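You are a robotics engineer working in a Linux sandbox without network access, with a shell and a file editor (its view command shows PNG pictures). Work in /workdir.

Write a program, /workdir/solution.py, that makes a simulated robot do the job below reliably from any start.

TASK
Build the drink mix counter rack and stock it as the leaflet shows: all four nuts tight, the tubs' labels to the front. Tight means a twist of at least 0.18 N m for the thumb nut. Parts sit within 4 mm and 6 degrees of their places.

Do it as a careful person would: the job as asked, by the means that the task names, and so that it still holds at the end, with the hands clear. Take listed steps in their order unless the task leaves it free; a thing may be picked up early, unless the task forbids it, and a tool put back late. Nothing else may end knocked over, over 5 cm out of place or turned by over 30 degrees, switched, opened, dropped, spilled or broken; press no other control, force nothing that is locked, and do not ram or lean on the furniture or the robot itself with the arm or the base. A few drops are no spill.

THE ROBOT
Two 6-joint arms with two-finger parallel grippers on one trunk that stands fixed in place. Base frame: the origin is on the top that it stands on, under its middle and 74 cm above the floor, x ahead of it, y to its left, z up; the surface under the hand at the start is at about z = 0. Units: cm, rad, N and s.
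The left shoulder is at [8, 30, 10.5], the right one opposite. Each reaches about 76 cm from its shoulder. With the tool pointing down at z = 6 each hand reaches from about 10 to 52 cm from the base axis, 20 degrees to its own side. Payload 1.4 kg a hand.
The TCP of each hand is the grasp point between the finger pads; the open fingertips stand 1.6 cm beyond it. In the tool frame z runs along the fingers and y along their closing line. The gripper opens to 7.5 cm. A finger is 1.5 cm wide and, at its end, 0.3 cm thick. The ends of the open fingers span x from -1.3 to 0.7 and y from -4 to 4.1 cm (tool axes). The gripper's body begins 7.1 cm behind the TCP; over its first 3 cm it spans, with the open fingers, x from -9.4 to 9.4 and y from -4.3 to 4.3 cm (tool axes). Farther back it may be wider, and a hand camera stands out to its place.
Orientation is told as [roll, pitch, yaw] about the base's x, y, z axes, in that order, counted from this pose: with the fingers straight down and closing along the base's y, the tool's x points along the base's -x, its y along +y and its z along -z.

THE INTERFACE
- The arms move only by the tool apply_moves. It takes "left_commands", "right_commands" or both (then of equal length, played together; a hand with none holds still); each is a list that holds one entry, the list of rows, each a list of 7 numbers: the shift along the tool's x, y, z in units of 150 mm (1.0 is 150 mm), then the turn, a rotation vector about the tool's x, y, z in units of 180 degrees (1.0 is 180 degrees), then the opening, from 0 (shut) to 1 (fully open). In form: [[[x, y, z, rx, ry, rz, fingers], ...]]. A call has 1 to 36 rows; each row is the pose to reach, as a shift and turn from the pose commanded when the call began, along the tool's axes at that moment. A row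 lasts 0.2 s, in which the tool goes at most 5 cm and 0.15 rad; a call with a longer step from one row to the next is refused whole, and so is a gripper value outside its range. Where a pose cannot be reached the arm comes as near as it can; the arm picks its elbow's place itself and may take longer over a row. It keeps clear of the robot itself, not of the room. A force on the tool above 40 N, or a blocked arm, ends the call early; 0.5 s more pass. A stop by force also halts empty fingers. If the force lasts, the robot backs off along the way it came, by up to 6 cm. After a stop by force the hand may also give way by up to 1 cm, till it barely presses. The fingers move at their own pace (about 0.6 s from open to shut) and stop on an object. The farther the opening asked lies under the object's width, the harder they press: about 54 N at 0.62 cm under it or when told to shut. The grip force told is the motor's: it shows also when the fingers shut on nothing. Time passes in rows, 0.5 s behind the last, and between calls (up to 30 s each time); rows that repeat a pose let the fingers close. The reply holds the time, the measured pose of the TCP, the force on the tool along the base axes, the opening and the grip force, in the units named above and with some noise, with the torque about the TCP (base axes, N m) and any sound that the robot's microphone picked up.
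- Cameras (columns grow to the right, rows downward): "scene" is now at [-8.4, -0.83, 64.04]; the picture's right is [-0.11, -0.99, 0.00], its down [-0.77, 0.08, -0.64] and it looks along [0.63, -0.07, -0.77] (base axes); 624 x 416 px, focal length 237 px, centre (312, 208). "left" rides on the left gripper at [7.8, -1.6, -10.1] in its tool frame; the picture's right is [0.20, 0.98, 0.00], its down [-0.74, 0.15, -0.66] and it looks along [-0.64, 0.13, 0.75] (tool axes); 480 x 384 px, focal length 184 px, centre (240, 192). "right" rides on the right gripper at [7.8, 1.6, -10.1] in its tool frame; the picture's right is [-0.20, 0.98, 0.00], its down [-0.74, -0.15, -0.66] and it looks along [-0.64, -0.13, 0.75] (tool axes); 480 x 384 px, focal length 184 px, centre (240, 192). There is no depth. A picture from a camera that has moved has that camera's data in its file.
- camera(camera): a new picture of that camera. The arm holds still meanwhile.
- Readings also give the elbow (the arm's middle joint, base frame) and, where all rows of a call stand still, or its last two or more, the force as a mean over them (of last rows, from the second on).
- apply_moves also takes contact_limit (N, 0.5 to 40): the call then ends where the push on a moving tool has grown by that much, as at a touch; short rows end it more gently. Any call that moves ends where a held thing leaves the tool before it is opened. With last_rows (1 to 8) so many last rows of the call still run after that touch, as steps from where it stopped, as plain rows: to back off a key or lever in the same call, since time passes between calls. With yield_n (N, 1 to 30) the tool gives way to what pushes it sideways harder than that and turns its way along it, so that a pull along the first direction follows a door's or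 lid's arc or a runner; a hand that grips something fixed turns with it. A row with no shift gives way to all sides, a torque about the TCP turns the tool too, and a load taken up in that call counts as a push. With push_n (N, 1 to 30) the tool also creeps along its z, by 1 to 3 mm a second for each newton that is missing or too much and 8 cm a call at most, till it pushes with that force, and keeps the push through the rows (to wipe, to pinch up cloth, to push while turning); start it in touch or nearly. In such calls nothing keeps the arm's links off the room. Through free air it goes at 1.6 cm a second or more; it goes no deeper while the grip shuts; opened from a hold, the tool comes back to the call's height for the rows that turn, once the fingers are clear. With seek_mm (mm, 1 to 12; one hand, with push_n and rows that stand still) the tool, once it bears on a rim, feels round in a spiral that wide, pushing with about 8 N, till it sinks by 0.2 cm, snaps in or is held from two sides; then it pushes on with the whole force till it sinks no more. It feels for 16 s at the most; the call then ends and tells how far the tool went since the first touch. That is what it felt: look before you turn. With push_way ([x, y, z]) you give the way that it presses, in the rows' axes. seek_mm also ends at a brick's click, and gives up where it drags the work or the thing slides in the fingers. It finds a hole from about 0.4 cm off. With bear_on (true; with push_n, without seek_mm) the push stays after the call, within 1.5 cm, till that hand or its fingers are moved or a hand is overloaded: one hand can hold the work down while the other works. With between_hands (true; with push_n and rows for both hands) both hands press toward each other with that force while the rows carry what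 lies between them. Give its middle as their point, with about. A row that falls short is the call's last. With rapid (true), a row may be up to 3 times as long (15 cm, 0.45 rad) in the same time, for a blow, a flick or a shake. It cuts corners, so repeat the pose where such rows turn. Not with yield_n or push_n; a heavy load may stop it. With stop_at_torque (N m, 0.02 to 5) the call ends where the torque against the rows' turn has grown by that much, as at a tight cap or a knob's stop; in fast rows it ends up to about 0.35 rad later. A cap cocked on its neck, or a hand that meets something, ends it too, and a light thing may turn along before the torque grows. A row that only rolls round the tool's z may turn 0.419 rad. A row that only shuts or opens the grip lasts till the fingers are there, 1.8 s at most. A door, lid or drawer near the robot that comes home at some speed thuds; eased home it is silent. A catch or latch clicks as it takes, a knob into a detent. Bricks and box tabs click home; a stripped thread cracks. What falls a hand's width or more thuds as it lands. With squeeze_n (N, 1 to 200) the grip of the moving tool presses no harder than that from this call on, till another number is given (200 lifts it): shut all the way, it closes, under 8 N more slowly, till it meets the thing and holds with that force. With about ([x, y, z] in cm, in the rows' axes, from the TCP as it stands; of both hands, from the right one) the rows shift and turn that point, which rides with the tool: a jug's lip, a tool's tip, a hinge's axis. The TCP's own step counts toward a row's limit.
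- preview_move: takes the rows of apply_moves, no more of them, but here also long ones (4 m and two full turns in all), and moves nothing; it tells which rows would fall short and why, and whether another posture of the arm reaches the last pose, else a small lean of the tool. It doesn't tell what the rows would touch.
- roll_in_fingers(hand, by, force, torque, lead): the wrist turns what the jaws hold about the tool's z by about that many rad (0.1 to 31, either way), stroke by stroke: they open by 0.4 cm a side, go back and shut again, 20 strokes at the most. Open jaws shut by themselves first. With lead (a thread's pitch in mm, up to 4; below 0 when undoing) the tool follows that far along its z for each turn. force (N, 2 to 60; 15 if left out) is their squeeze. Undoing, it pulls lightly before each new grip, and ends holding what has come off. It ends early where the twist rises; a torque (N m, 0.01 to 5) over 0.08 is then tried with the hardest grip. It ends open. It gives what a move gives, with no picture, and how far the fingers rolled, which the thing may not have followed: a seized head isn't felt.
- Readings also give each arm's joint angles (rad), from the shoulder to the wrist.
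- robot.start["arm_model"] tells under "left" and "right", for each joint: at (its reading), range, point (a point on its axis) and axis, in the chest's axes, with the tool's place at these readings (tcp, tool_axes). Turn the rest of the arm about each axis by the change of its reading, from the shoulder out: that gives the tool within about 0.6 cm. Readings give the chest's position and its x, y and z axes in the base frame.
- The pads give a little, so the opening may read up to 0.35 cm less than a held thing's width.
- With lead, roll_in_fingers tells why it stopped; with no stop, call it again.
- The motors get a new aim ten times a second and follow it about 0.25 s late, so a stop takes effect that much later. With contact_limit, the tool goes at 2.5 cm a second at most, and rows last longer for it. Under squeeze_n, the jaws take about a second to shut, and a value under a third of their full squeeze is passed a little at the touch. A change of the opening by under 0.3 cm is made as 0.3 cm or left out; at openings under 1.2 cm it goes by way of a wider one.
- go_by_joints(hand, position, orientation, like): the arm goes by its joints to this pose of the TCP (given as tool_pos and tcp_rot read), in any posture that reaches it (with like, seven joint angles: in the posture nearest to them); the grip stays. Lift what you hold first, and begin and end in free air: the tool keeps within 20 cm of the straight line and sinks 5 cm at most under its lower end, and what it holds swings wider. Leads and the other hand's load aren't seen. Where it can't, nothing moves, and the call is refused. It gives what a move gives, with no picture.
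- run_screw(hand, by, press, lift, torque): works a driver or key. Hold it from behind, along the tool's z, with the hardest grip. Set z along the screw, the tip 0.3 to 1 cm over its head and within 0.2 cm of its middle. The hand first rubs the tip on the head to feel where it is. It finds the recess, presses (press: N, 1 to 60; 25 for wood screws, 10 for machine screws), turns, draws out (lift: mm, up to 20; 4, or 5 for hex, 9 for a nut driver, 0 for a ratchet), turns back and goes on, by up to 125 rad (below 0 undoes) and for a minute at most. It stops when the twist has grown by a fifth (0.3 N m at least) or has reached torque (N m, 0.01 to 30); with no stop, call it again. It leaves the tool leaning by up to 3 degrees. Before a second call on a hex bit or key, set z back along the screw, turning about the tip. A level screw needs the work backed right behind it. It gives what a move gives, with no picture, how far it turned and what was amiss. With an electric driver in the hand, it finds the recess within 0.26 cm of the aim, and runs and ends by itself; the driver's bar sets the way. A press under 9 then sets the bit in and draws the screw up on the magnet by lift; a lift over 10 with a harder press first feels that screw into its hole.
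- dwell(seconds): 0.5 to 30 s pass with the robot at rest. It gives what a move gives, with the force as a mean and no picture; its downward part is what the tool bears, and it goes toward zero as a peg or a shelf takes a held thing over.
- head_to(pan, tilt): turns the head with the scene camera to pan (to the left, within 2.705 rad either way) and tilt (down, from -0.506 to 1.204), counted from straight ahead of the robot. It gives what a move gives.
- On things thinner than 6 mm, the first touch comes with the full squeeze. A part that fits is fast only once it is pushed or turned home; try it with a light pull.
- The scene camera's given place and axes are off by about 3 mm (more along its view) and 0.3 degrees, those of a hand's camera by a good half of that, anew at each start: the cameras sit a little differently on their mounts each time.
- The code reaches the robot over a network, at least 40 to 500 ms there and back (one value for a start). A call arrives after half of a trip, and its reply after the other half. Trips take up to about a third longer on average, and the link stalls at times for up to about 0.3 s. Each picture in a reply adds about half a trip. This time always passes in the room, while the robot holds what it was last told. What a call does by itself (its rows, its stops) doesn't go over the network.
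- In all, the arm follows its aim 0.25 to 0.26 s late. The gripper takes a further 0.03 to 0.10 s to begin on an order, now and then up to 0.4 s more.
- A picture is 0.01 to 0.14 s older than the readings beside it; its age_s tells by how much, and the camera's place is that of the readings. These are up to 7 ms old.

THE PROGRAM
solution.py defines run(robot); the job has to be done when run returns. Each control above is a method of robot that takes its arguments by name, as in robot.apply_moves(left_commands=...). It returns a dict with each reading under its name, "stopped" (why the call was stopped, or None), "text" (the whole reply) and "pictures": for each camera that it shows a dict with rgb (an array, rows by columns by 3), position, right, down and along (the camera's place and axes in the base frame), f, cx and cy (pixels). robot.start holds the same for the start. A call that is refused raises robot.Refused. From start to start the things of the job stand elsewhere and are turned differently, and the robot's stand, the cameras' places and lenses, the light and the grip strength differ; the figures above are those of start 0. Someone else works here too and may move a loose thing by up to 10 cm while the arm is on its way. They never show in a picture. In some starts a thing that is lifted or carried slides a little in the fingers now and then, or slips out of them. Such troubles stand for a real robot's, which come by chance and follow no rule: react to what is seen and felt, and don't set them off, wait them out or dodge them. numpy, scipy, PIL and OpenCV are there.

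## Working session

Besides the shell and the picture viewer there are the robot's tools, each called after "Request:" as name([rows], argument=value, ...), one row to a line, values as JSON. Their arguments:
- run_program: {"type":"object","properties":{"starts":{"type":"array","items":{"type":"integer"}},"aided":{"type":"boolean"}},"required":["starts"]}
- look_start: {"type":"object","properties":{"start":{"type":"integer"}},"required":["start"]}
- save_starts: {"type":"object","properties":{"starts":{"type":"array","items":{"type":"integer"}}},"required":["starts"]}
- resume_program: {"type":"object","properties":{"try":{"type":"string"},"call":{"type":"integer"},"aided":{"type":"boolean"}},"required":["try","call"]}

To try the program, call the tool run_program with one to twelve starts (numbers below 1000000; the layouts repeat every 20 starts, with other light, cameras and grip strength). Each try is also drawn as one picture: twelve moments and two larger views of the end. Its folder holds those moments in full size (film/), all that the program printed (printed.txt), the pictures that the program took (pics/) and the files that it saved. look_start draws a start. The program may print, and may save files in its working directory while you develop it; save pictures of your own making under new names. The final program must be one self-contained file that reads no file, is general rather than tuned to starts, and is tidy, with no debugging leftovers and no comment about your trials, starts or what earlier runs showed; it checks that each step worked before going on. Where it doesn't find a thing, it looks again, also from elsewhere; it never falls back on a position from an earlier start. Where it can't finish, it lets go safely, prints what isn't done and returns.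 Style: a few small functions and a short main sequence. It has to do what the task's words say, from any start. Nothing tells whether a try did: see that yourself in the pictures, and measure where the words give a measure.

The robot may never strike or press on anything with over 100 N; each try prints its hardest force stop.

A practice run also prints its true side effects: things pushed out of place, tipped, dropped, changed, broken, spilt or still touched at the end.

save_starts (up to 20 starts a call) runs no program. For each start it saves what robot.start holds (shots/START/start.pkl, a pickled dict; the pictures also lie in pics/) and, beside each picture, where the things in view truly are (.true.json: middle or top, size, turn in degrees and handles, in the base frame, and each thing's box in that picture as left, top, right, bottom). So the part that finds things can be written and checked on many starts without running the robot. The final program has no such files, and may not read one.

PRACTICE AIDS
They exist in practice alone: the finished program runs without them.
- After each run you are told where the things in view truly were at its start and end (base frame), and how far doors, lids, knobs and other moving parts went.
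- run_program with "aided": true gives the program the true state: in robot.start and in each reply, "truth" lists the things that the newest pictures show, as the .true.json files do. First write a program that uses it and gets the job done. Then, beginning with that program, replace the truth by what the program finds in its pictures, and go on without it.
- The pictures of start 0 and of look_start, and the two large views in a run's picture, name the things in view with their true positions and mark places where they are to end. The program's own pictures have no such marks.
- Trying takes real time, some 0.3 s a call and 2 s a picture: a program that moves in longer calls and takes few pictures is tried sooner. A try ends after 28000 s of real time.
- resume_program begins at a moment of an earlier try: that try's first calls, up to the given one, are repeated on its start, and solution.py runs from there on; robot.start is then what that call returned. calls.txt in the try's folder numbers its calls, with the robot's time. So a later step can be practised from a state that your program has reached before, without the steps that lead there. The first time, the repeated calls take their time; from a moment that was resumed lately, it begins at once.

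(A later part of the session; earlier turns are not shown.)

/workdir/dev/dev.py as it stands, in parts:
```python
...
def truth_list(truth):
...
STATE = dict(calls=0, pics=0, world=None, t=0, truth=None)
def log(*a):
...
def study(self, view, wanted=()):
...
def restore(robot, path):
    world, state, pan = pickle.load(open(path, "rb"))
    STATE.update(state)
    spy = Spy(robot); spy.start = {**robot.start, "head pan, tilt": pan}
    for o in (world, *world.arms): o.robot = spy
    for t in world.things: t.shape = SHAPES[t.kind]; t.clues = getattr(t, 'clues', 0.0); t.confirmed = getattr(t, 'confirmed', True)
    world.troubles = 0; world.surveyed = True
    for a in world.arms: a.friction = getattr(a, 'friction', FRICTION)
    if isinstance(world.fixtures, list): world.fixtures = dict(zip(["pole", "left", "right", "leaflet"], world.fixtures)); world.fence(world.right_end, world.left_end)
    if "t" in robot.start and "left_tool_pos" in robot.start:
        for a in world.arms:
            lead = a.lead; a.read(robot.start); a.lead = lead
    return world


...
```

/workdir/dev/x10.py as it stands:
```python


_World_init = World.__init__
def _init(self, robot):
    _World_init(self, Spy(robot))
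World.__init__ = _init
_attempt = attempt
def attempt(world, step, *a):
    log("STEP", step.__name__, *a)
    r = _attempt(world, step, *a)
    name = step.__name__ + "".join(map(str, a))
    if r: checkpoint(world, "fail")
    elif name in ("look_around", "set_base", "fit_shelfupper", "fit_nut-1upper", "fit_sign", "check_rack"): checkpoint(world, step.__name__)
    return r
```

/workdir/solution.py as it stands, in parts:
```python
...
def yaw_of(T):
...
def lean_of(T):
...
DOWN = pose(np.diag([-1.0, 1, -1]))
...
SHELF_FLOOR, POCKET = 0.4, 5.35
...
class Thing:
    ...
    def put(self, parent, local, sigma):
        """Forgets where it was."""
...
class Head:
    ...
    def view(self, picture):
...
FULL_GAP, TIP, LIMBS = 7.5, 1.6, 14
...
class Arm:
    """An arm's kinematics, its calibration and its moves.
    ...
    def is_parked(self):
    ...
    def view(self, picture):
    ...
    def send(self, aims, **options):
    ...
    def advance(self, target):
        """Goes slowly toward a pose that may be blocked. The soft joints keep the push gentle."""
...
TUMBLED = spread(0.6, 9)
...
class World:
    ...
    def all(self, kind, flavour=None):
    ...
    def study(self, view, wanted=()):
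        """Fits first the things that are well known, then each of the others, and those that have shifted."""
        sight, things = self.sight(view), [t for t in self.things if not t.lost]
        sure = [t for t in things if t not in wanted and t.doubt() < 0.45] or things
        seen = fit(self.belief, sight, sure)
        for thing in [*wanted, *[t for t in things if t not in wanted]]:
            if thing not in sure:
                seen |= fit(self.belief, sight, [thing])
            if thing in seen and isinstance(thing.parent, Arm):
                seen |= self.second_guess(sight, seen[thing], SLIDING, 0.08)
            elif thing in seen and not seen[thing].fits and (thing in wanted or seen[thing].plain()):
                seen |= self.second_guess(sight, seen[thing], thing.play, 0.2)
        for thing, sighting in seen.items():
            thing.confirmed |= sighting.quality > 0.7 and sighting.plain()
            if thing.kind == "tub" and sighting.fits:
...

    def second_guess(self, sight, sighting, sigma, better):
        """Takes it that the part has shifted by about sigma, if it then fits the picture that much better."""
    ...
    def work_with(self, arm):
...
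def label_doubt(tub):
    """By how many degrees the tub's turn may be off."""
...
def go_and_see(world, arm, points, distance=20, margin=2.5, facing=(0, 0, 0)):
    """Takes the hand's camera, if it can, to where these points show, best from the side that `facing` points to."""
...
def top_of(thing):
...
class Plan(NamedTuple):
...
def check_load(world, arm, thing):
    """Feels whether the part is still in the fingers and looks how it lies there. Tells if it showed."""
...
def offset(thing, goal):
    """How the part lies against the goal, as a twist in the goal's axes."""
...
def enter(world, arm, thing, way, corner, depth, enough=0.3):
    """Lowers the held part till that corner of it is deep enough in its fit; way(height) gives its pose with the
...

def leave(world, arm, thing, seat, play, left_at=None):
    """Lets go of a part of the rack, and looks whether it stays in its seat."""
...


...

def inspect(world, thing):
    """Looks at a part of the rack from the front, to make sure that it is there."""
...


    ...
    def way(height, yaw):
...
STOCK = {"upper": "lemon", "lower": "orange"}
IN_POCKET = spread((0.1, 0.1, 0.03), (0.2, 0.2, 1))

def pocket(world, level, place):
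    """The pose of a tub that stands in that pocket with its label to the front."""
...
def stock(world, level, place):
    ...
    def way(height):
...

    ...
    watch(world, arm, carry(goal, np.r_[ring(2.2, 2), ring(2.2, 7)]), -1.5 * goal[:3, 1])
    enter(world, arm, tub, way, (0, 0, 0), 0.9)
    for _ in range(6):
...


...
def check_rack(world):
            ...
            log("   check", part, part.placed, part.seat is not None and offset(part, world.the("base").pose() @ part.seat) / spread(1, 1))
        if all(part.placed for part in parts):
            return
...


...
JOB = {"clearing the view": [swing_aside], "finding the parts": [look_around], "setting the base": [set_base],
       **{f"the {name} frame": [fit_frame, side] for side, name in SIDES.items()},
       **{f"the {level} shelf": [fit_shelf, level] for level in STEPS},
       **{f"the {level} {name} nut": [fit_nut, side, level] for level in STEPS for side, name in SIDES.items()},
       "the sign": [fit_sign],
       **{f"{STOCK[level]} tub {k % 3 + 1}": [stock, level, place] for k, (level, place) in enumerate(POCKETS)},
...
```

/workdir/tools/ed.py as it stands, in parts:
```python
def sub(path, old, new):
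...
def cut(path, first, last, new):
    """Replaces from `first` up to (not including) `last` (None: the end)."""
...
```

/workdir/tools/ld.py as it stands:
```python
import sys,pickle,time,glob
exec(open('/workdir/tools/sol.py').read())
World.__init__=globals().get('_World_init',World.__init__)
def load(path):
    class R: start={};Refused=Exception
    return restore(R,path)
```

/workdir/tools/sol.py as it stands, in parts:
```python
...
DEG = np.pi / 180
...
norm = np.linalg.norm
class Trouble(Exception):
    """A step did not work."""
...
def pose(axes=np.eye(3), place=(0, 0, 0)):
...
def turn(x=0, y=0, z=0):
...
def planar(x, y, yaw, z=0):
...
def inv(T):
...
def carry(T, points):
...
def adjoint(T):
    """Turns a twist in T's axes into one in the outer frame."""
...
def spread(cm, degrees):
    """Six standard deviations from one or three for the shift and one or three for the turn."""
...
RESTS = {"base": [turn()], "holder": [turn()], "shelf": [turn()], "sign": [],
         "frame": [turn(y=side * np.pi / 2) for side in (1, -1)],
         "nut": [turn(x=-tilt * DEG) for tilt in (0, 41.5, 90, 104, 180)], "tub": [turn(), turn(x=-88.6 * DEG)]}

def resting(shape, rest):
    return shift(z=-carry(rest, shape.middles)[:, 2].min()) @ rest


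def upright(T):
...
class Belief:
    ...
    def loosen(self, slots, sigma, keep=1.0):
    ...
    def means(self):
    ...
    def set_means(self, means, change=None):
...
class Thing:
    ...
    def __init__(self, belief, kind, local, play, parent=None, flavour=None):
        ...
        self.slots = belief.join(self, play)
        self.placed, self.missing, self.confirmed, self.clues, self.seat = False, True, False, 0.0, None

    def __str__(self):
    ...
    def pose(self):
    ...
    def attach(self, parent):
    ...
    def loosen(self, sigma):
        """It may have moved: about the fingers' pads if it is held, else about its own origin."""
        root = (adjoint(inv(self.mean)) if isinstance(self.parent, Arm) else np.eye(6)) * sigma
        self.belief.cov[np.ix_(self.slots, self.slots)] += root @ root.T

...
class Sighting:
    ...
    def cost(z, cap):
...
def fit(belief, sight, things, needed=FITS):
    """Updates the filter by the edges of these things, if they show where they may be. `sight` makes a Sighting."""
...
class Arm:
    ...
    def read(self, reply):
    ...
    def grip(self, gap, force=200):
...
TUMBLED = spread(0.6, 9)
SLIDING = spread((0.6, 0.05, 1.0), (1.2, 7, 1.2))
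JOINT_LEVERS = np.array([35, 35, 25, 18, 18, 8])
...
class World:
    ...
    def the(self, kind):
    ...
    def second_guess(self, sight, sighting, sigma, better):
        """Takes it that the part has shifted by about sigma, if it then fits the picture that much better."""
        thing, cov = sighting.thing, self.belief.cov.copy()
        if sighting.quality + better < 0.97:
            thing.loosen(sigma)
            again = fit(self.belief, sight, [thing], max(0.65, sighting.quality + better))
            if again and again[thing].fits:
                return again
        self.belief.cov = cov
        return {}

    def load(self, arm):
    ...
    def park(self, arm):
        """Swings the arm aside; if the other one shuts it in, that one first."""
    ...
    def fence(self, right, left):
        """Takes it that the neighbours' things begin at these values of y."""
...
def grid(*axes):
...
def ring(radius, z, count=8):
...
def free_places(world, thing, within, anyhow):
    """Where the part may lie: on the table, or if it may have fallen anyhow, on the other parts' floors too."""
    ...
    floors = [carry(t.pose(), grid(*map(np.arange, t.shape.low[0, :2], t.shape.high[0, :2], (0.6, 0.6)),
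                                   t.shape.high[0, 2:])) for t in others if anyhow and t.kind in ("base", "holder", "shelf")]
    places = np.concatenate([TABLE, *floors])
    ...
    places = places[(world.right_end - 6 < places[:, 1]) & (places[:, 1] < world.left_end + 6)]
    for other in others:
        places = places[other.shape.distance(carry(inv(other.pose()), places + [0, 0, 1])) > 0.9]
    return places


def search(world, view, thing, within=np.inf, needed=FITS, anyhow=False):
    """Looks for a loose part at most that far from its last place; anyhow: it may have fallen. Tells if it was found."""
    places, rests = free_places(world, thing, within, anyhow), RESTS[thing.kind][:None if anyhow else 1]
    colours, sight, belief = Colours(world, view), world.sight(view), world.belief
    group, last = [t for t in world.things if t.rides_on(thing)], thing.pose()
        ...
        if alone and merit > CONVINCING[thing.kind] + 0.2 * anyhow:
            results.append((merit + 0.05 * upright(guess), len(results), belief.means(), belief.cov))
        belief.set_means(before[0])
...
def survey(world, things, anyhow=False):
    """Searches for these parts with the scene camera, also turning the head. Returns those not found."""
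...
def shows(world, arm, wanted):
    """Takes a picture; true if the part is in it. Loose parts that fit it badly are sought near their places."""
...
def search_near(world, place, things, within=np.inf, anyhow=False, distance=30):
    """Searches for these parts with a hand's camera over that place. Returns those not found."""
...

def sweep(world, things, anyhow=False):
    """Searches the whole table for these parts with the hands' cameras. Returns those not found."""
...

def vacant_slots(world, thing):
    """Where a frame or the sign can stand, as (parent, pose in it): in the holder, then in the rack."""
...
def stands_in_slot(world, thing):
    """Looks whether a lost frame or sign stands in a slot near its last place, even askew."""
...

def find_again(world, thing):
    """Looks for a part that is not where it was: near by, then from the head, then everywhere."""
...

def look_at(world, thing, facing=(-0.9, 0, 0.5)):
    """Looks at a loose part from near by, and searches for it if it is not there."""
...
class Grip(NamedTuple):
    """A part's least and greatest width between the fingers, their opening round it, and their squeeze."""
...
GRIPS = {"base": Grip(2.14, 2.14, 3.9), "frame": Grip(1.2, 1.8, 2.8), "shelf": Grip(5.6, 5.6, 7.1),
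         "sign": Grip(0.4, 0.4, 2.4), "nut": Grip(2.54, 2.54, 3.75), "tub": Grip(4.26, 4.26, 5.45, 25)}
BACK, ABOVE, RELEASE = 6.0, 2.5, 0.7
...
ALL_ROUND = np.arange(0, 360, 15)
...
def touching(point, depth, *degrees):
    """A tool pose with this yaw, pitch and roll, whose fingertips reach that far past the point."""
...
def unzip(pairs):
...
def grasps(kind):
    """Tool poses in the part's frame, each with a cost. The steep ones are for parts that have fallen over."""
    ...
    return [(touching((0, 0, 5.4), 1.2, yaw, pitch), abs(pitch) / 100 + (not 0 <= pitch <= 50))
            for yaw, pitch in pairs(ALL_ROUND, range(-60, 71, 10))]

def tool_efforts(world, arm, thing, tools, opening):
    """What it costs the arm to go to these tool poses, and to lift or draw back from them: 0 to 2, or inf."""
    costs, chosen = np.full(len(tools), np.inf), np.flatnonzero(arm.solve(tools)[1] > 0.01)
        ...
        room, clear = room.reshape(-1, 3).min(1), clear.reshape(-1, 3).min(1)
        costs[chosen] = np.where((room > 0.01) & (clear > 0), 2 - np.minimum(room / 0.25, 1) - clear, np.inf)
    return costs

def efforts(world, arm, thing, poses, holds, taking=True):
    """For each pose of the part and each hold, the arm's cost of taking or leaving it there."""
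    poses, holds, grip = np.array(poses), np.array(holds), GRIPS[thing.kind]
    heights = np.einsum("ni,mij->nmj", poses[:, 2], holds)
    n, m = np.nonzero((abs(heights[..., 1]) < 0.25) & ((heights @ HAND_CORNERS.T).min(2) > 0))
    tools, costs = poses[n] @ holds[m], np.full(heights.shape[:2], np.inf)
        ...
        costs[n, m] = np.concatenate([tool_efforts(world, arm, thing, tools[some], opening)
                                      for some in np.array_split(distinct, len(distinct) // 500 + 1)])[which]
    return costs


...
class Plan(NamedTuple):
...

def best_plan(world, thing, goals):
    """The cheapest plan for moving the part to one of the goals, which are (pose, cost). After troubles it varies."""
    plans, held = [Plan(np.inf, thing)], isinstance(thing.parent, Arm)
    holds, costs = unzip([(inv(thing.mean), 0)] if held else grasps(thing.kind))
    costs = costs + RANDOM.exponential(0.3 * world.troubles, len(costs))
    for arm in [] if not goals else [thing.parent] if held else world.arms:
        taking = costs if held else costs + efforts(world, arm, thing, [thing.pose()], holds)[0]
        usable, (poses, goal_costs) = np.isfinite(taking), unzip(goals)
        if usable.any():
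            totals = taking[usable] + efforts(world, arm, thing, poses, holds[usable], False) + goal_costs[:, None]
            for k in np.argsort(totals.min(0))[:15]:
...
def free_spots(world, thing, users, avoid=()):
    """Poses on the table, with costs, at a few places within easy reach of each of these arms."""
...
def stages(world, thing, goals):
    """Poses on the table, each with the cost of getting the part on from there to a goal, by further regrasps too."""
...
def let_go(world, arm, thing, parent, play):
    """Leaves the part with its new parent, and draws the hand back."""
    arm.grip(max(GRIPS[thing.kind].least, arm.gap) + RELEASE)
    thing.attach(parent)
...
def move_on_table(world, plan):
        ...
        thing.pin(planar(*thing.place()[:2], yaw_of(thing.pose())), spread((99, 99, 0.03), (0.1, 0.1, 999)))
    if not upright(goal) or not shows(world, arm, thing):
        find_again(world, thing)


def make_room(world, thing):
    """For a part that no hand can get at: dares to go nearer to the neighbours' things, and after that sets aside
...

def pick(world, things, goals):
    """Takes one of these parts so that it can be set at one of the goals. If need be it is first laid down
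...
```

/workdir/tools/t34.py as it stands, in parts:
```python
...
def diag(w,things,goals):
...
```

View /tmp/m.jpg

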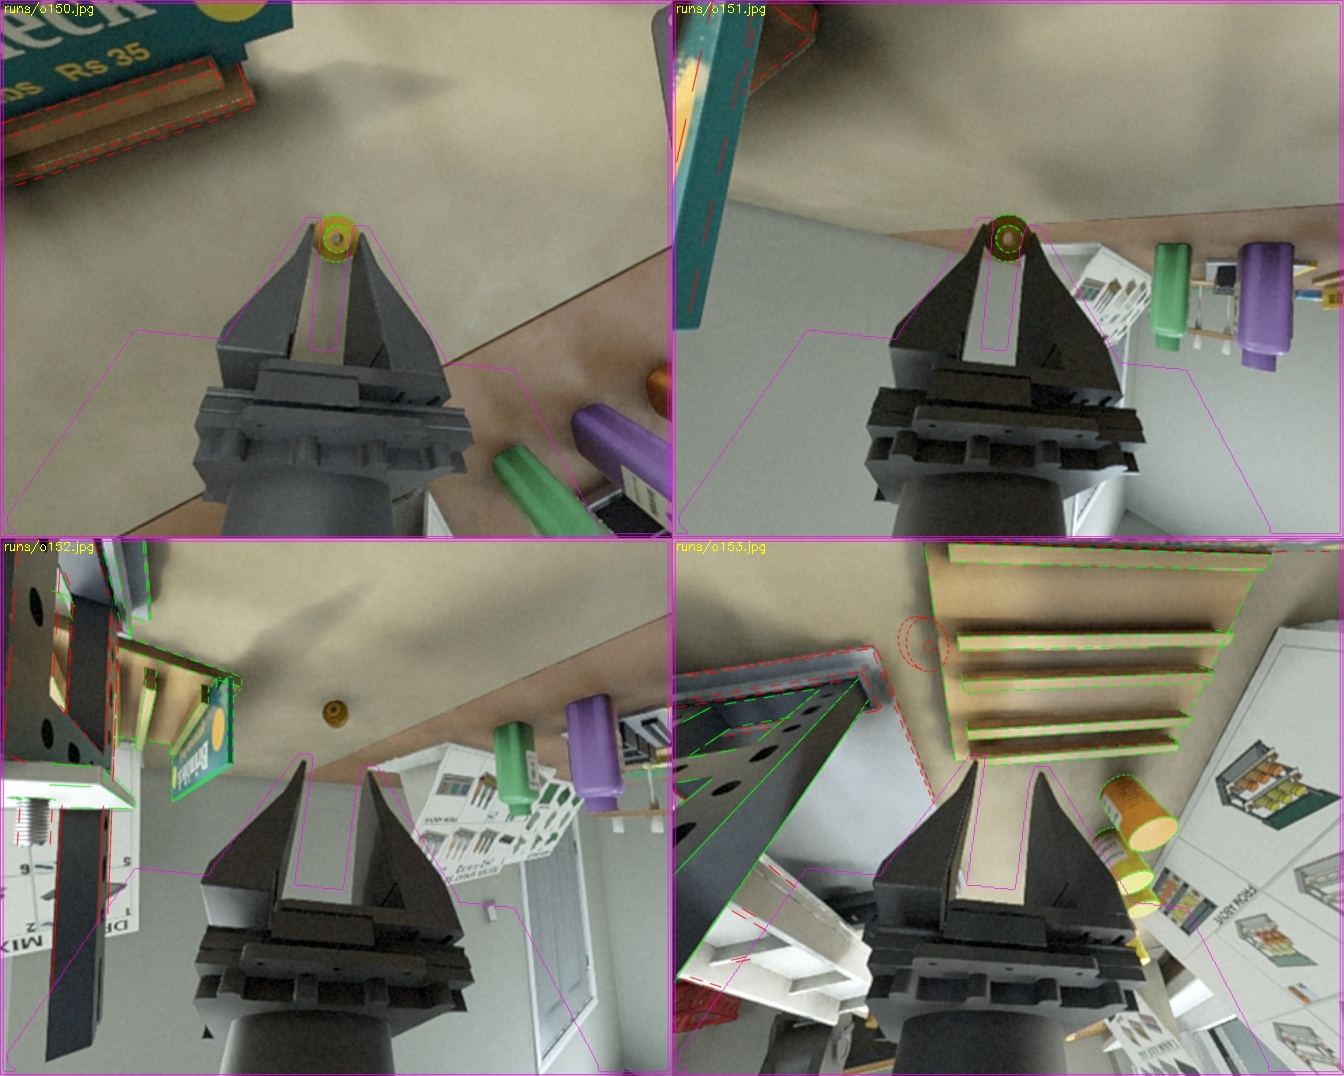

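```bash
cd /workdir && awk '/STEP check_rack/{on=1} on' runs/042_start121/dev.txt | sed 's/base\[.*//' | cut -c1-140 | grep -v "CALL\|TEXT" | head -64
```

```text
[1162 2053s] STEP check_rack
[1166 2070s]   o311 left d0.06,0.24 fit 1151/1151  
[1171 2091s]   o312 right d0.05,0.21 fit 829/829  
[1171 2091s]    check sign True [-0.15  0.07 -0.1  -0.31 -0.03 -0.15]
[1171 2091s]    check lemon tub False [-0.   -0.13  0.01  0.39 -0.19 -4.54]
[1171 2091s]    check orange tub True [ 0.2   0.03  0.01 -0.33 -0.49 -0.61]
[1171 2091s]    check lemon tub True [-0.03 -0.12 -0.    0.26  0.39  0.34]
[1171 2091s]    check orange tub False [ 0.01 -0.18  0.02  0.05  0.34  4.73]
[1171 2091s]    check lemon tub True [ 0.14  0.14  0.04  0.18 -0.86 -0.92]
[1171 2091s]    check orange tub True [ 0.04 -0.11 -0.01 -0.02 -0.45  0.  ]
[1171 2091s] stock upper 0
[1171 2091s]    plan 0.75 ('right', 50)
[1171 2091s] close_in right lemon tub@[21.79 -3.53 11.67]
[1174 2096s]   o313 right d0.05,0.15 fit 568/568 tub:33:0.94 tub[ 0.19 -0.13  0.07] y-3 t0.4/0 
[1176 2098s]   o314 right d0.02,0.17 fit 424/424 tub:31:0.87 tub[ 0.19 -0.13  0.07] y-3 t0.4/0 
[1180 2104s]   o315 right d0.03,0.12 fit 322/322 tub:24:0.96 tub[0.21 0.06 0.12] y-3 t0.8/1 
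[1180 2104s] carry_over right lemon tub@[21.67 -3.55 13.82] 0
[1182 2106s]   o316 right d0.04,0.13 fit 301/301 tub:26:0.85 tub[0.23 0.   0.08] y-3 t0.4/1 
[1184 2116s] enter right lemon tub@[21.82 -3.48 15.58]
[1186 2117s]   o317 left d0.03,0.14 fit 689/689 tub:29:0.76 tub[ 0.13 -0.12  0.09] y-3 t0.4/1 
[1187 2117s]   o318 right d0.01,0.14 fit 299/310 tub:24:0.96 tub[0.22 0.05 0.05] y-3 t0.4/1 
[1190 2120s]    hover [-0.02  0.05  0.1 ] [-0.05 -0.02  0.1  -0.07 -0.32  0.35]
[1192 2122s]   o319 left d0.00,0.03 fit 667/667 tub:22:0.86 tub[ 0.12 -0.19  0.16] y-3 t0.7/1 
[1193 2122s]   o320 right d0.03,0.11 fit 327/327 tub:24:0.79 tub[ 0.13 -0.11  0.14] y-3 t0.5/1 
[1193 2122s]    down  [-0.11 -0.16 -0.62] [ 0.16 -0.11 -0.62 -0.51 -0.06 -0.29]
[1195 2124s]   o321 left d0.00,0.02 fit 654/654 tub:11:0.91 tub[ 0.05 -0.14  0.14] y-3 t0.3/1 
[1196 2124s]   o322 right d0.01,0.09 fit 327/327 tub:24:0.88 tub[0.33 0.73 0.13] y-3 t0.7/1 
[1196 2124s]    floor [-0.82  0.33  0.17  0.35  0.64 -0.22]
[1198 2126s]   o323 left d0.00,0.02 fit 659/659 tub:16:0.88 tub[ 0.73  2.25 -0.07] y-3 t1.6/1 
[1199 2126s]   o324 right d0.01,0.04 fit 343/343 tub:26:0.85 tub[0.56 1.68 0.1 ] y-2 t0.2/1 
[1199 2126s]    floor [-1.23  0.24  0.24  0.22  0.07  0.32]
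[1201 2128s]   o325 left d0.00,0.01 fit 665/665 tub:21:0.67 tub[0.74 2.19 0.23] y-3 t3.8/1 
[1202 2128s]   o326 right d0.01,0.06 fit 351/386 tub:19:0.95 tub[0.59 1.71 0.16] y-2 t1.2/1 
[1202 2128s]    floor [-0.58  0.24  0.8   1.16  0.38  0.56]
[1204 2131s]   o327 left d0.00,0.01 fit 653/664 tub:23:0.70 tub[0.71 2.24 0.11] y-2 t3.4/3 
[1205 2131s]   o328 right d0.02,0.07 fit 403/403 tub:20:0.90 tub[0.54 1.65 0.13] y-2 t2.7/3 
[1205 2131s]    floor [-0.44  0.18  0.87  0.94  2.51  0.15]
[1207 2133s]   o329 left d0.00,0.01 fit 656/668 tub:24:0.71 tub[0.78 2.21 0.3 ] y-2 t4.6/2 
[1208 2133s]   o330 right d0.01,0.07 fit 369/390 tub:18:0.83 tub[0.64 1.74 0.13] y-2 t0.5/2 
[1208 2133s]    floor [-0.56  0.33  0.77 -0.01 -0.51  0.03]
[1210 2135s]   o331 left d0.00,0.01 fit 658/669 tub:26:0.85 tub[0.02 0.06 0.21] y-1 t0.6/4 
[1211 2135s]   o332 right d0.02,0.06 fit 377/405 tub:26:0.96 tub[0.37 0.88 0.16] y-2 t4.4/4 
[1211 2135s]    floor [ 0.24  0.05  0.9   1.47  4.14 -0.1 ]
[1211 2135s] let_go right lemon tub@[21.95 -3.79 12.67] base@[19.01 -3.54  0.03]
[1214 2139s]   o333 left d0.00,0.01 fit 647/692 tub:32:0.53 tub[0.07 0.18 0.66] y-6 t4.4/15 
[1214 2139s] search base@[19.01 -3.54  0.03] 13
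[1214 2139s]   -> False
[1215 2139s]   o334 right d0.06,0.22 fit 521/566 tub:40:0.62 tub[0.06 0.19 0.67] y-6 t4.4/15 
[1215 2139s]    end   [ 0.23  0.04  1.02  1.48  4.15 -0.1 ] True 0
[1215 2139s] TROUBLE check_rack a lemon tub does not sit right 
[1215 2139s] recover
[1219 2153s]   o335 left d0.03,0.10 fit 976/1027 tub:51:0.25 
[1224 2176s]   o336 right d0.04,0.17 fit 863/863  
[1224 2176s]    check sign True [-0.16  0.07 -0.11 -0.24 -0.07 -0.18]
[1224 2176s]    check lemon tub False [ 0.3   0.03  1.03  1.49  4.21 -0.1 ]
[1224 2176s]    check orange tub True [ 0.17  0.08 -0.01 -0.19 -0.13 -0.61]
[1224 2176s]    check lemon tub True [ 0.14 -0.08  0.04  0.37  0.63  1.33]
[1224 2176s]    check orange tub False [ 0.03 -0.21  0.01 -0.02  0.23  4.73]
[1224 2176s]    check lemon tub True [ 0.14  0.11  0.06  0.07 -0.6  -0.92]
[1224 2176s]    check orange tub True [ 0.02 -0.09 -0.03  0.04 -0.04  0.01]
[1224 2176s] stock upper 0
[1224 2176s]    plan 0.89 ('left', 40)
[1226 2187s] close_in left lemon tub@[21.94 -3.85 12.7 ]
[1230 2198s]   o337 left d0.02,0.03 fit 444/487 tub:43:0.33 tub[0.05 0.12 0.69] y-6 t4.5/15 
```

```bash
cd /workdir && python tools/tuberr2.py 042 | cut -c1-170
```

```text
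042_start116
  upper 0 l r+.11+.01+.07 l+.21+.00+.10 Rr+.09-.03+.15 END xy +0.05 -0.05 z+0.13
  upper 1 r l+.01+.14+.05 r+.05+.16+.04 Rl+.07+.10+.14 END xy +0.01 -0.19 z+0.12
  upper -1 r l+.81+2.60-.45 r+.82+2.67-.42 Rl+.92-1.73+.78 Rr+.92-1.73+.78 END xy +0.12 +0.32 z+0.56
  upper -1 l r+.08+.06+.06 l+.07+.05+.08 Rr+.24+.14+.13 END xy +0.02 -0.04 z+0.12
  lower 0 l r+.13+.01+.03 l+.14-.02+.05 Rr+.14-.04+.15 END xy -0.14 -0.04 z+0.11
  lower 1 r l-.04-.48+.28 r-.02+.01+.06 Rl+.09+.07-.01 END xy -0.00 +0.37 z-0.05
  lower 1 r l-.04+.01+.07 r-.01+.02+.08 Rl+.10+.04+.03 END xy +0.21 +0.10 z-0.01
  lower -1 r l-.06+.05+.03 r-.06+.07+.04 Rl-.26+.14+.15 END xy -0.01 +0.07 z+0.12
  upper 0 r l+.13+.09+.16 r+.04+.16+.07 Rl+.09+.09+.15 END xy -0.03 -0.04 z+0.14
  upper 1 r l+.04+.14+.03 r+.06+.17+.00 Rl+.05+.11+.20 END xy +0.10 -0.06 z+0.18
042_start118
  upper 0 l r+.16+.06+.02 l+.20+.03+.06 Rr+.13+.02+.11 END xy +0.06 -0.19 z+0.08
  upper 1 r l-.10-.01+.02 r+.03+.05+.01 Rl-.07+.05+.21 Rr-.08-.19+.16 END xy -0.09 -0.24 z+0.13
  upper -1 r l+.01+.00+.00 r+.04+.05+.04 Rl-.05+.02+.03 END xy -0.02 -0.12 z+0.01
  lower 0 r l-.14+.04-.01 r-.11+.06+.03 Rl-.19+.03+.07 END xy +0.02 +0.04 z+0.02
  lower 1 l r-.14+.05+.11 l-.07+.07+.08 Rr-.15-.03+.15 END xy -0.20 +0.04 z+0.09
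  lower -1 r l-.08+.06+.03 r+.03+.38-.12 Rl-.32+.29+.19 END xy -0.33 -0.06 z+0.14
  lower -1 l r+.08+.10-.02 l+.10+.04-.02 Rr+.03-.21+.15 END xy +0.01 -0.25 z+0.10
042_start120
  upper 0 r l+.20+.22+.00 r+.88+.33-.09 Rl+.88+.44+.21 Rr+.88+.43+.21 END xy +0.47 +0.07 z+0.19
  upper 0 r Rl+.24+.16+.07 END xy -0.15 -0.21 z+0.05
  upper 1 r l+.40-4.63+.36 r+.39-4.62+.32 Rl+.39-4.62+.32 Rr+.39-4.62+.32 END xy -0.01 +0.34 z+0.30
  upper 1 r l+.13+.09+.07 r+.16+.13+.07 Rl+.02+.14+.05 END xy -0.04 -0.08 z+0.03
  upper -1 r l-.03+.11+.09 r-.01+.15+.10 Rl-.02+.17+.06 END xy +0.02 +0.12 z+0.04
  lower 0 l r+.07+.05+.06 l+.09-.01+.07 Rr+.01-.21+.02 END xy +0.01 -0.02 z-0.01
  lower 1 r l+.04-.09+.11 r+.07-.11+.09 Rl+.10+.05+.05 END xy +0.16 +0.28 z+0.01
  lower -1 r r-.03+.15-.04 r-.05+.17-.11 Rr-.13-.13+.27 END xy -0.06 -0.30 z+0.23
  upper 0 l r-.13+.01-.02 l-.03-.03+.07 Rr-.01+.13+.09 END xy +0.19 +0.01 z+0.07
  lower 1 r l+.00+.08+.07 r-.02+.07+.06 Rl-.02+.07+.26 Rr-.13-.13+.16 END xy -0.11 -0.06 z+0.14
042_start121
  upper 0 l r+.08-.02+.03 l+.12+.02+.03 Rr+.06-.07+.08 END xy -0.16 -0.10 z+0.05
  upper 1 r l+.09+.05+.08 r+.14+.07+.05 Rl+.07+.05+.05 END xy -0.10 -0.00 z+0.01
  upper -1 r l-.06+.04+.03 r-.03+.12+.02 Rl-.23-.09+.10 END xy -0.10 -0.27 z+0.07
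  lower 0 l r+.12+.10-.02 l+.09+.05+.00 Rr-.01-.08+.15 END xy +0.02 -0.26 z+0.11
  lower 1 r l+.06+.16-.10 r+.09+.18-.13 Rl+.09+.11+.25 END xy -0.13 -0.01 z+0.20
  lower -1 r l+.13+.09+.00 r+.16+.10+.06 Rl+.16+.14+.05 END xy +0.35 +0.03 z+0.01
  lower -1 r l+.02+.08+.08 r+.07+.09+.04 Rl-.03+.06+.04 END xy -0.16 +0.01 z-0.01
  upper 0 r l-.09+.20+.19 r+.26+1.02+.13 Rl-.04+.32+.63 Rr-.05+.33+.64 END xy +0.04 -0.23 z+1.02
  upper 0 r l+.39+2.47+.41 r+.42+2.53+.38 Rl+.42+1.83+.68 Rr+.42+1.83+.68 END xy +0.48 +1.07 z+1.05
  upper 0 r Rr+.61+1.26+.61 END xy +0.67 +0.52 z+0.98
042_start122
  upper 0 l r+.23+.11+.00 l+.20+.05+.04 Rr+.10+.03+.07 END xy -0.24 +0.06 z+0.04
  upper 1 r l+.56+1.34-.26 r+.63+1.37-.25 Rl+.43+.87+.15 Rr+.48+.53+.03 END xy +0.26 +0.03 z-0.01
  upper -1 r l+.02+.07+.11 r+.07+.15+.11 Rl-.07+.16+.08 END xy -0.09 +0.14 z+0.04
  lower 0 r l+.01+.01+.11 r-.01+.08+.15 Rl-.17+.16+.11 END xy -0.16 +0.05 z+0.06
  lower 1 r l+1.10+.28-.43 r+.97+.27-.40 Rl+.67+.47+.30 Rr+.67+.47+.30 END xy +0.43 -0.12 z+0.25
  lower 1 r Rr+.66+.47+.30 Rl+.09+.34+.24 END xy -0.14 -0.24 z+0.18
  lower -1 r l-.02+.03-.07 r+.05+.14+.01 Rl-.03+.37+.15 END xy -0.02 +0.11 z+0.09
  upper 1 r l+.04+.06+.07 r+.06+.09+.03 Rl+.05+.02+.15 END xy +0.13 +0.02 z+0.11
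  lower 1 r l-.01+.11+.03 r+.01+.19+.01 Rl+.03+.13+.10 END xy +0.15 +0.05 z+0.04
  upper 0 r l+.03+.02+.14 r+.04+.14+.17 Rl-.06+.10+.17 END xy -0.11 +0.01 z+0.13
042_start123
042_start124
  upper 0 r l+.13+.02+.01 r+.17+.08-.03 Rl+.17-.12+.13 END xy -0.12 -0.08 z+0.10
  upper 1 r l-.08+.02+.12 r-.03+.06+.08 Rl-.09-.14+.14 END xy -0.10 -0.15 z+0.11
  upper -1 l r+.20+.03+.02 l+.17-.04+.02 Rr+.21+.03+.14 END xy +0.03 +0.05 z+0.11
  lower 0 r l+.08+.11-.06 r+.08+.16-.10 Rl-.02+.02+.03 END xy +0.04 -0.04 z-0.02
  lower 1 l l-.01+.18-.01 l-.03+.15+.08 Rl+.11+.20+.25 END xy -0.08 +0.21 z+0.19
  lower -1 r l+.08+.18-.11 r+.06+.21-.13 Rl+.06+.31+.17 Rr+.10-.01+.13 END xy +0.12 -0.27 z+0.08
  upper 0 l r+.28-2.62-.08 l+.25-2.35+.02 Rr+.25-1.40+.67 END xy +0.44 -0.85 z+1.04
  upper 0 r l+.06+.13+.04 r+.11+.17+.02 Rl+.08+.13+.04 END xy +0.00 +0.03 z+0.01
042_start128
  upper 0 l r+.24-.03+.00 l+.24-.12+.01 Rr+.24-.22+.31 Rl-.06+.17+.24 END xy -0.25 +0.29 z+0.21
  upper 0 r l-.02-.05+.14 r+.03+.04+.07 Rl-.03+.01+.07 END xy -0.23 +0.03 z+0.06
  upper 1 l r+.04+.06+.18 l+.12+.01+.13 Rr+.06+.09+.15 END xy +0.13 +0.07 z+0.13
  upper -1 r l+.02+.00+.11 r+.05+.06+.11 Rl-.08+.02+.09 END xy +0.02 +0.03 z+0.08
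  lower 0 r l+.03-.03+.03 r+.06+.02-.03 Rl-.09+.09+.06 END xy -0.09 -0.00 z+0.03
  lower 1 r l-.07+.04-.02 r-.05+.08-.08 Rl-.06+.08-.03 END xy +0.19 +0.02 z-0.06
```

```bash
cd /workdir && cp -r src /tmp/src_042 && python - <<'E'
exec(open('tools/ed.py').read())
# held parts slide up or down
sub('b','''        """It may have moved: about the fingers' pads if it is held, else about its own origin."""
        root = (adjoint(inv(self.mean)) if isinstance(self.parent, Arm) else np.eye(6)) * sigma
''','''        """It may have moved: about its own origin, or if it is held, about the fingers' pads with z upright."""
        root = np.diag(sigma)
        if isinstance(self.parent, Arm):
            up = self.parent.pose()[2]
            root = adjoint(inv(self.mean) @ turn(y=np.arctan2(up[0], up[2]))) @ root
''')
sub('b','''        self.placed, self.missing, self.confirmed, self.clues, self.seat = False, True, False, 0.0, None
''','''        self.placed, self.missing, self.confirmed = False, True, False
        self.clues, self.seat, self.ruled_out = 0.0, None, []
''')
sub('d','SLIDING = spread((0.6, 0.05, 1.0), (1.2, 7, 1.2))','SLIDING = spread((0.2, 0.05, 1.0), (1.2, 7, 1.2))')
sub('d','''        thing, cov = sighting.thing, self.belief.cov.copy()
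        if sighting.quality + better < 0.97:
            thing.loosen(sigma)
            again = fit(self.belief, sight, [thing], max(0.65, sighting.quality + better))
            if again and again[thing].fits:
                return again
        self.belief.cov = cov
        return {}
''','''        thing, means, cov = sighting.thing, self.belief.means(), self.belief.cov.copy()
        needed = max(0.65, sighting.quality + max(better, 7 / sighting.count))
        if needed < 0.97:
            thing.loosen(sigma)
            again = fit(self.belief, sight, [thing], needed).get(thing)
            if again and again.fits and again.quality * again.count > sighting.quality * sighting.count + 4:
                return {thing: again}
        self.belief.set_means(means)
        self.belief.cov = cov
        return {}
''')
# searching
sub('a','''

def resting(shape, rest):''','''# And the turns in which it may lean on something after a fall.
LEANING = {"tub": [turn(x=-tilt * DEG) for tilt in (18, 40, 65)],
           "shelf": [turn(*tilts * DEG) for tilts in np.array([(22, 0), (-22, 0), (0, 16), (0, -16)])],
           "frame": [turn(y=tilt * DEG) for tilt in (-68, -45, -22, 22, 45, 68)]}


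def resting(shape, rest):''')
sub('e','''                                   t.shape.high[0, 2:])) for t in others if anyhow and t.kind in ("base", "holder", "shelf")]''',
'''                                   set(t.shape.high[:2, 2])))
              for t in others if anyhow and t.kind in ("base", "holder", "shelf")]''')
sub('e','''    for other in others:
        places = places[other.shape.distance''','''    for place in thing.ruled_out:
        places = places[norm(places[:, :2] - place[:2], axis=1) > 2]
    for other in others:
        places = places[other.shape.distance''')
sub('e','''    places, rests = free_places(world, thing, within, anyhow), RESTS[thing.kind][:None if anyhow else 1]
''','''    places = free_places(world, thing, within, anyhow)
    rests = RESTS[thing.kind] + LEANING.get(thing.kind, []) if anyhow else RESTS[thing.kind][:1]
''')
sub('e','''            results.append((merit + 0.05 * upright(guess), len(results), belief.means(), belief.cov))''',
'''            merit += 0.05 * upright(guess) - 0.01 * anyhow * norm(guess[:2, 3] - last[:2, 3])
            results.append((merit, len(results), belief.means(), belief.cov))''')
cut('f','def sweep(','def vacant_slots','''def stations(world):
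    """Places over which the hands' cameras see the whole table between them."""
    return [place for place in grid((16, 42), (20, 38, 0, -20, -40), [0]) if world.right_end < place[1] < world.left_end]


def sweep(world, things):
    """Searches the whole table for these parts with the hands' cameras. Returns those not found."""
    for place in stations(world):
        things = things and search_near(world, place, things)
    return things


''')
cut('f','def find_again(','def look_at','''def lies_there(world, thing):
    """Searches from near by for a part that may have fallen over, close to its place."""
    return not search_near(world, thing.place(), [thing], 4.5, True, 15 + thing.shape.radius)


def find_again(world, thing):
    """Looks for a part that is not where it was: near by, then from the head, then everywhere."""
    def found_from(place):
        if place is not None:
            return not search_near(world, place, [thing], 18 + norm(place - last[:3, 3]), anyhow)
        for arm in world.arms:
            world.park(arm)
        return not survey(world, [thing], anyhow)

    thing = thing.parent if thing.parent is world.the("holder") else thing
    thing.attach(None)
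    last, anyhow = thing.pose(), thing.kind not in ("base", "holder")
    thing.missing, thing.placed, thing.ruled_out = True, False, []
    if stands_in_slot(world, thing):
        return
    for place in (last[:3, 3], last[:3, 3], None, None, *stations(world)):
        if found_from(place):
            if not anyhow or lies_there(world, thing):
                thing.ruled_out = []
                return
            thing.ruled_out.append(thing.place())
            thing.mean, thing.missing = last, True
    raise Trouble(f"the {thing} is not to be found")


''')
# grasps
sub('f','"nut": Grip(2.54, 2.54, 3.75), "tub": Grip(4.26, 4.26, 5.45, 25)}','"nut": Grip(1.5, 2.54, 3.75), "tub": Grip(4.04, 4.26, 5.45, 25)}')
sub('f','for yaw, pitch in pairs(ALL_ROUND, range(-60, 71, 10))]','for yaw, pitch in pairs(ALL_ROUND, range(-150, 151, 10))]')
sub('f','''def efforts(world, arm, thing, poses, holds, taking=True):
    """For each pose of the part and each hold, the arm's cost of taking or leaving it there."""''','''def efforts(world, arm, thing, poses, holds, taking=True, slope=0.25):
    """For each pose of the part and each hold, the arm's cost of taking or leaving it there. The fingers' closing
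    line may have that slope."""''')
sub('f','(abs(heights[..., 1]) < 0.25)','(abs(heights[..., 1]) < slope)')
sub('f','''                                      for some in np.array_split(distinct, len(distinct) // 500 + 1)])[which]
    return costs
''','''                                      for some in np.array_split(distinct, len(distinct) // 500 + 1)])[which]
    return costs + 2 * heights[..., 1] ** 2
''')
sub('f','''def best_plan(world, thing, goals):
    """The cheapest plan for moving the part to one of the goals, which are (pose, cost). After troubles it varies."""
    plans, held = [Plan(np.inf, thing)], isinstance(thing.parent, Arm)
    holds, costs = unzip([(inv(thing.mean), 0)] if held else grasps(thing.kind))
''','''def best_plan(world, thing, goals, options=None):
    """The cheapest plan for moving the part to one of the goals, which are (pose, cost). After troubles it varies."""
    plans, held = [Plan(np.inf, thing)], isinstance(thing.parent, Arm)
    holds, costs = unzip([(inv(thing.mean), 0)] if held else options or grasps(thing.kind))
    effort = functools.partial(efforts, world, slope=0.65 if thing.kind == "tub" else 0.25)
''')
sub('f','costs + efforts(world, arm, thing, [thing.pose()], holds)[0]\n        usable','costs + effort(arm, thing, [thing.pose()], holds)[0]\n        usable')
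sub('f','taking[usable] + efforts(world, arm, thing, poses, holds[usable], False)','taking[usable] + effort(arm, thing, poses, holds[usable], False)')
sub('f','arm.grip(max(GRIPS[thing.kind].least, arm.gap) + RELEASE)','arm.grip(min(GRIPS[thing.kind].most, arm.gap + 0.35) + RELEASE)')
sub('f','''    if not upright(goal) or not shows(world, arm, thing):
        find_again(world, thing)
''','''    if not (shows(world, arm, thing) if upright(goal) else lies_there(world, thing)):
        find_again(world, thing)
''')
cut('f','def make_room(','def pick(','''def pinches(thing):
    """Tool poses in the part's frame from all sides, however it lies, each with a cost."""
    middle = carry(thing.pose(), thing.shape.centre)
    return [(inv(thing.pose()) @ touching(middle, 0.3, yaw, pitch, roll), pitch / 100)
            for yaw, pitch, roll in itertools.product(ALL_ROUND, range(-15, 61, 15), (-12, 0, 12))]


def make_room(world, thing):
    """For a part that no hand can get at: looks at it anew, and dares to go nearer to the neighbours' things. After
    that, sets aside the loose part next to it, or pulls a nut out by any grip."""
    look_at(world, thing)
    y, points = thing.place()[1], carry(thing.pose(), thing.shape.points)
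    world.fence(min(world.right_end, y - 8), max(world.left_end, y + 6))
    others = [t for t in world.things if t is not thing and not t.parent and t.kind in ("nut", "tub", "shelf")]
    for other in sorted(others, key=lambda t: cdist([t.place()], points).min())[:3 * (world.troubles > 0)]:
        around = np.concatenate([points + offset for offset in ring(7, 0)])
        plan = best_plan(world, other, free_spots(world, other, world.arms, around))
        if plan.cost < np.inf and cdist([other.place()], points).min() < 14:
            return move_on_table(world, plan)
    if thing.kind == "nut":
        move_on_table(world, best_plan(world, thing, free_spots(world, thing, world.arms), pinches(thing)))


''')
sub('f','''        costs[chosen] = np.where((room > 0.01) & (clear > 0), 2 - np.minimum(room / 0.25, 1) - clear, np.inf)''',
'''        good = (room > 0.01) & (clear > -0.07 * world.troubles)
        costs[chosen] = np.where(good, 2 - np.minimum(room / 0.25, 1) - clear - 5 * np.minimum(clear, 0), np.inf)''')
sub('f','"""What it costs the arm to go to these tool poses, and to lift or draw back from them: 0 to 2, or inf."""',
 '"""What it costs the arm to go to these tool poses, and to lift or draw back from them. After troubles it dares more."""')
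E
grep -n "sweep(" src/*.py; grep -n "least" src/[f-k]*.py | head
```

```text
src/f_handle.py:72:def sweep(world, things):
src/g_steps.py:26:    if missing and sweep(world, missing):
src/f_handle.py:165:    """A part's least and greatest width between the fingers, their opening round it, and their squeeze."""
src/f_handle.py:166:    least: float
src/f_handle.py:245:    """For each pose of the part, the least cost of taking it."""
src/f_handle.py:337:    return GRIPS[thing.kind].least - 0.45 < arm.gap < GRIPS[thing.kind].most + 0.3
```

```bash
cd /workdir && python - <<'E'
exec(open('tools/ed.py').read())
sub('d','''            elif thing in seen and not seen[thing].fits and''','''            elif thing in seen and thing in wanted and thing.kind == "tub" and thing.parent:
                seen |= self.second_guess(sight, seen[thing], TUMBLED, 0.18)
            elif thing in seen and not seen[thing].fits and''')
cut('h','def leave(','def inspect','''def leave(world, arm, thing, seat, play):
    """Lets go of a part of the rack, and looks whether it stays in its seat."""
    base, other = world.the("base"), world.other(arm)
    let_go(world, arm, thing, base, play)
    spin = turn(z=offset(thing, seat)[5] * thing.shape.round)
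    thing.seat = inv(base.pose()) @ seat
    thing.put(base, thing.seat @ spin, play * 2)
    seen = any([shows(world, eye, thing) for eye in ([arm] if other.is_parked() else [other, arm])])
    log("   end  ", offset(thing, seat) / spread(1, 1), seen, label_doubt(thing))
    if not seen or not sits(world, thing) or thing.kind == "tub" and label_doubt(thing) > 4:
        inspect(world, thing)
        log("   end  ", offset(thing, seat) / spread(1, 1), seen, label_doubt(thing))
    thing.placed = sits(world, thing)
    if not thing.placed:
        raise Trouble(f"the {thing} does not sit right")


def sits(world, thing, slack=1.0):
    miss = offset(thing, world.the("base").pose() @ thing.seat) / slack
    aside, above = {"nut": (0.5, 0.7), "tub": (0.3, 0.3)}.get(thing.kind, (0.5, 0.3))
    return norm(miss[:2]) < aside and abs(miss[2]) < above and norm(miss[3:5 if thing.kind == "nut" else 6]) < 4.5 * DEG


''')
cut('j','    enter(world, arm, tub, way',None,'''    enter(world, arm, tub, way, (0, 0, 0), 1.15, 0.75)
    for _ in range(5):
        arm.advance(way(-1.35) @ inv(tub.mean))
        check_load(world, arm, tub)
        miss = offset(tub, way(-1.35))
        log("   floor", miss / spread(1, 1))
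        if norm(miss[:3]) > 0.7 or norm(miss[:2]) < 0.14 and miss[2] < 0.2 and norm(miss[3:]) < 2 * DEG:
            break
    if norm(miss[:3]) > 0.5:
        raise Trouble(f"the {tub} does not go down into its pocket")
    leave(world, arm, tub, pocket(world, level, place), IN_POCKET)
''')
sub('j','IN_POCKET = spread((0.1, 0.1, 0.03), (0.2, 0.2, 1))','IN_POCKET = spread((0.13, 0.13, 0.015), (0.2, 0.2, 1))')
cut('k','        for arm in world.arms:\n            go_and_see','        if all(part.placed','''        for arm in world.arms:
            go_and_see(world, world.work_with(arm), np.array([top_of(part).mean(0) for part in parts]), 24, 4, 2 * front)
            seen = world.study(world.view(arm), unseen)
            unseen = [part for part in unseen if part not in seen or not seen[part].fits]
        for part in parts:
            if part in unseen or part.placed and not sits(world, part, 1.3):
                inspect(world, part)
            part.placed = part.placed and sits(world, part, 1.3)
            log("   check", part, part.placed, part.seat is not None and offset(part, world.the("base").pose() @ part.seat) / spread(1, 1))
''')
sub('k','seen = world.study(world.view(arm), unseen)','seen = world.study(world.view(arm), [part for part in parts if part.placed])')
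import re,glob
for f in glob.glob('src/*.py'):
    s=open(f).read(); t=re.sub(r'\ba \{(thing|tub)\}',r'the {\1}',s)
    if s!=t: open(f,'w').write(t)
E
cat > dev/x11.py <<'E'


# no nuts, tubs recorded; starts of 1000 and more have parts dropped on purpose
START = int(os.path.basename(os.getcwd()).split("start")[1]) if "start" in os.path.basename(os.getcwd()) else 0
DROPS = {1: dict(tub=3), 2: dict(nut=3), 3: dict(shelf=2, frame=1)}.get(START // 1000, {})
RIG = np.random.default_rng(START)
for _k in list(JOB):
    if JOB[_k][0] is fit_nut:
        if "nut" in DROPS: JOB[_k] = [set_nut, *JOB[_k][1:]]
        else: del JOB[_k]
    elif START // 1000 in (2, 3) and JOB[_k][0] in (stock, check_rack, fit_sign): del JOB[_k]
_stock = stock
def stock(world, *a):
    STATE["rec"] = START < 1000
    return _stock(world, *a)
for _v in JOB.values():
    if _v[0] is _stock: _v[0] = stock

def true_tub(arm):
    """The tub next to the hand against the nearest pocket, truly."""
    TL = truth_list(STATE["truth"] or [])
    tubs = [x for x in TL if x[0] == "tub" and norm(carry(x[2], (0, 0, 5)) - arm.pose()[:3, 3]) < 8]
    shelves = [x[2] for x in TL if x[0] == "shelf"]
    if not tubs or not shelves: return ""
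    t = min(tubs, key=lambda x: norm(carry(x[2], (0, 0, 5)) - arm.pose()[:3, 3]))
    d = min((t[2][:3, 3] - carry(S, (k * POCKET, 0, SHELF_FLOOR)) for S in shelves for k in (-1, 0, 1)), key=norm)
    return f"TRUE {d} yaw {t[3]['yaw']} tilt {t[3].get('tilt')}"

_back_off = back_off
def back_off(world, arm):
    log("   opened", true_tub(arm), arm.gap)
    _back_off(world, arm)
    log("   backed", true_tub(arm))
_let_go = let_go
def let_go(world, arm, thing, *a):
    log("   holding", true_tub(arm), "hand yaw", round(yaw_of(arm.pose() @ DOWN) / DEG), "pitch", round(lean_of(arm.pose() @ DOWN) / DEG))
    _let_go(world, arm, thing, *a)

_carry = carry_over
def carry_over(world, arm, thing, *a):
    if DROPS.get(thing.kind, 0) > 0 and RIG.random() < 0.5:
        STATE["drop"] = thing.kind
    try: _carry(world, arm, thing, *a)
    finally: STATE["drop"] = None
_travel = Arm.travel
def travel(self, corners, speed):
    if not STATE.get("drop"): return _travel(self, corners, speed)
    follow, paths = Arm.follow, []
    Arm.follow = lambda s, path, *a, **k: paths.append(path)
    _travel(self, corners, speed); Arm.follow = follow
    path = paths[0]; k = int(RIG.integers(1, max(2, len(path) - 2))); DROPS[STATE["drop"]] -= 1
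    first = max(0, k - 12)
    if first and (r := self.follow(path[:first])): return r
    rows = self.rows(np.array([self.q + self.lead, *path[first:k + 3]]))
    for row in rows[k - first + 1:]: row[6] = min(1, (self.gap + 1) / FULL_GAP)
    rows += [rows[-1]] * 2 + [[*rows[-1][:6], 0]] * 5
    self.read(self.robot.apply_moves(**{self.side + "_commands": [rows]}, rapid=True)); self.lead = np.zeros(6)
    self.send([self.q] * 2)
    log("DROPPED", STATE["drop"], f"{k}/{len(path)}", self.pose()[:3, 3], self.gap)
    return "the held thing left the tool (on purpose)"
Arm.travel = travel
E
cat tools/build.sh; cat tools/dryall.sh; tools/build.sh dev/dev.py dev/x10.py dev/x11.py && python -c "import ast;ast.parse(open('/workdir/solution.py').read())"; grep -n '^for _n in' dev/dev.py | cut -c1-80
```

```text
#!/bin/bash
# build.sh [dev files...] -> solution.py
cd /workdir
cat src/[a-z]_*.py "$@" > solution.py
cp solution.py tools/sol.py
#!/bin/bash
cd /workdir; export OMP_NUM_THREADS=1 OPENBLAS_NUM_THREADS=1
echo ${@:-$(seq 0 19)} | tr ' ' '\n' | xargs -P 2 -I{} sh -c 'timeout 280 python3 tools/dry.py {} 2>&1 | grep -v ^checkpoint | tail -n 8 | grep -v "^missing" | cut -c1-220'
145:for _n in "close_in let_go move_on_table find_again search drag choose_site 
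```

```bash
cd /workdir && python - <<'E'
s=open('dev/x11.py').read()
s=s.replace('JOB[_k][0] is fit_nut','JOB[_k][0].__name__ == "fit_nut"').replace('JOB[_k][0] in (stock, check_rack, fit_sign)','JOB[_k][0].__name__ in ("stock", "check_rack", "fit_sign")').replace('if _v[0] is _stock:','if _v[0].__name__ == "stock":')
open('dev/x11.py','w').write(s)
s=open('dev/dev.py').read()
s=s.replace("t.confirmed = getattr(t, 'confirmed', True)","t.confirmed = getattr(t, 'confirmed', True); t.ruled_out = []")
open('dev/dev.py','w').write(s)
E
tools/build.sh dev/dev.py dev/x10.py; cat > tools/t62.py <<'E'
exec(open('/workdir/tools/ld.py').read())
w=load('/workdir/runs/042_start128/state_fail.pkl')
tub=[t for t in w.all('tub') if not upright(t.pose())][0]
goal=pocket(w,'lower',-1); T0=tub.mean.copy()
t0=time.time(); st=stages(w,tub,[(goal,0)]); print(len(st),time.time()-t0)
for x,y in ((40,-29),(50,-25),(56,-15),(48,0),(58,30),(12,-48),(10,12)):
    out=[]
    for b in range(0,360,30):
        tub.mean=planar(x,y,b*DEG)@resting(tub.shape,RESTS['tub'][1])@turn(z=np.arctan2(-T0[2,0],-T0[2,1]))
        p=best_plan(w,tub,st); d=best_plan(w,tub,[(goal,0)])
        out.append(f'{min(p.cost,d.cost):4.1f}')
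    print(x,y,*out,round(time.time()-t0))
E
sed -i 's/^def load(path):/def load(path):\n    Arm.is_let = lambda *a: True/' tools/ld.py; python tools/t62.py
```

```text
573 6.039342880249023
40 -29  2.7  3.7  6.3  2.6  2.6  2.2  3.1  5.3  5.7  5.7  5.7  5.5 22
50 -25  inf  3.3  2.8  3.1  2.6  2.6  inf  inf  inf  inf  inf  inf 26
56 -15  inf  inf  inf  inf  inf  inf  inf  inf  inf  inf  inf  inf 27
48 0  inf  3.8  4.0  inf  5.4  3.1  inf  inf  inf  inf  inf  inf 31
58 30  6.5  6.4  3.5  3.5  3.8  3.4  6.1  6.7  6.9  6.9  6.9  6.5 37
12 -48  5.8  inf  3.2  2.2  2.2  inf  inf  inf  inf  inf  2.2  2.2 44
10 12  6.2  5.4  2.8  1.4  5.7  7.0  3.1  3.3  5.3  3.7  2.1  1.6 57
```

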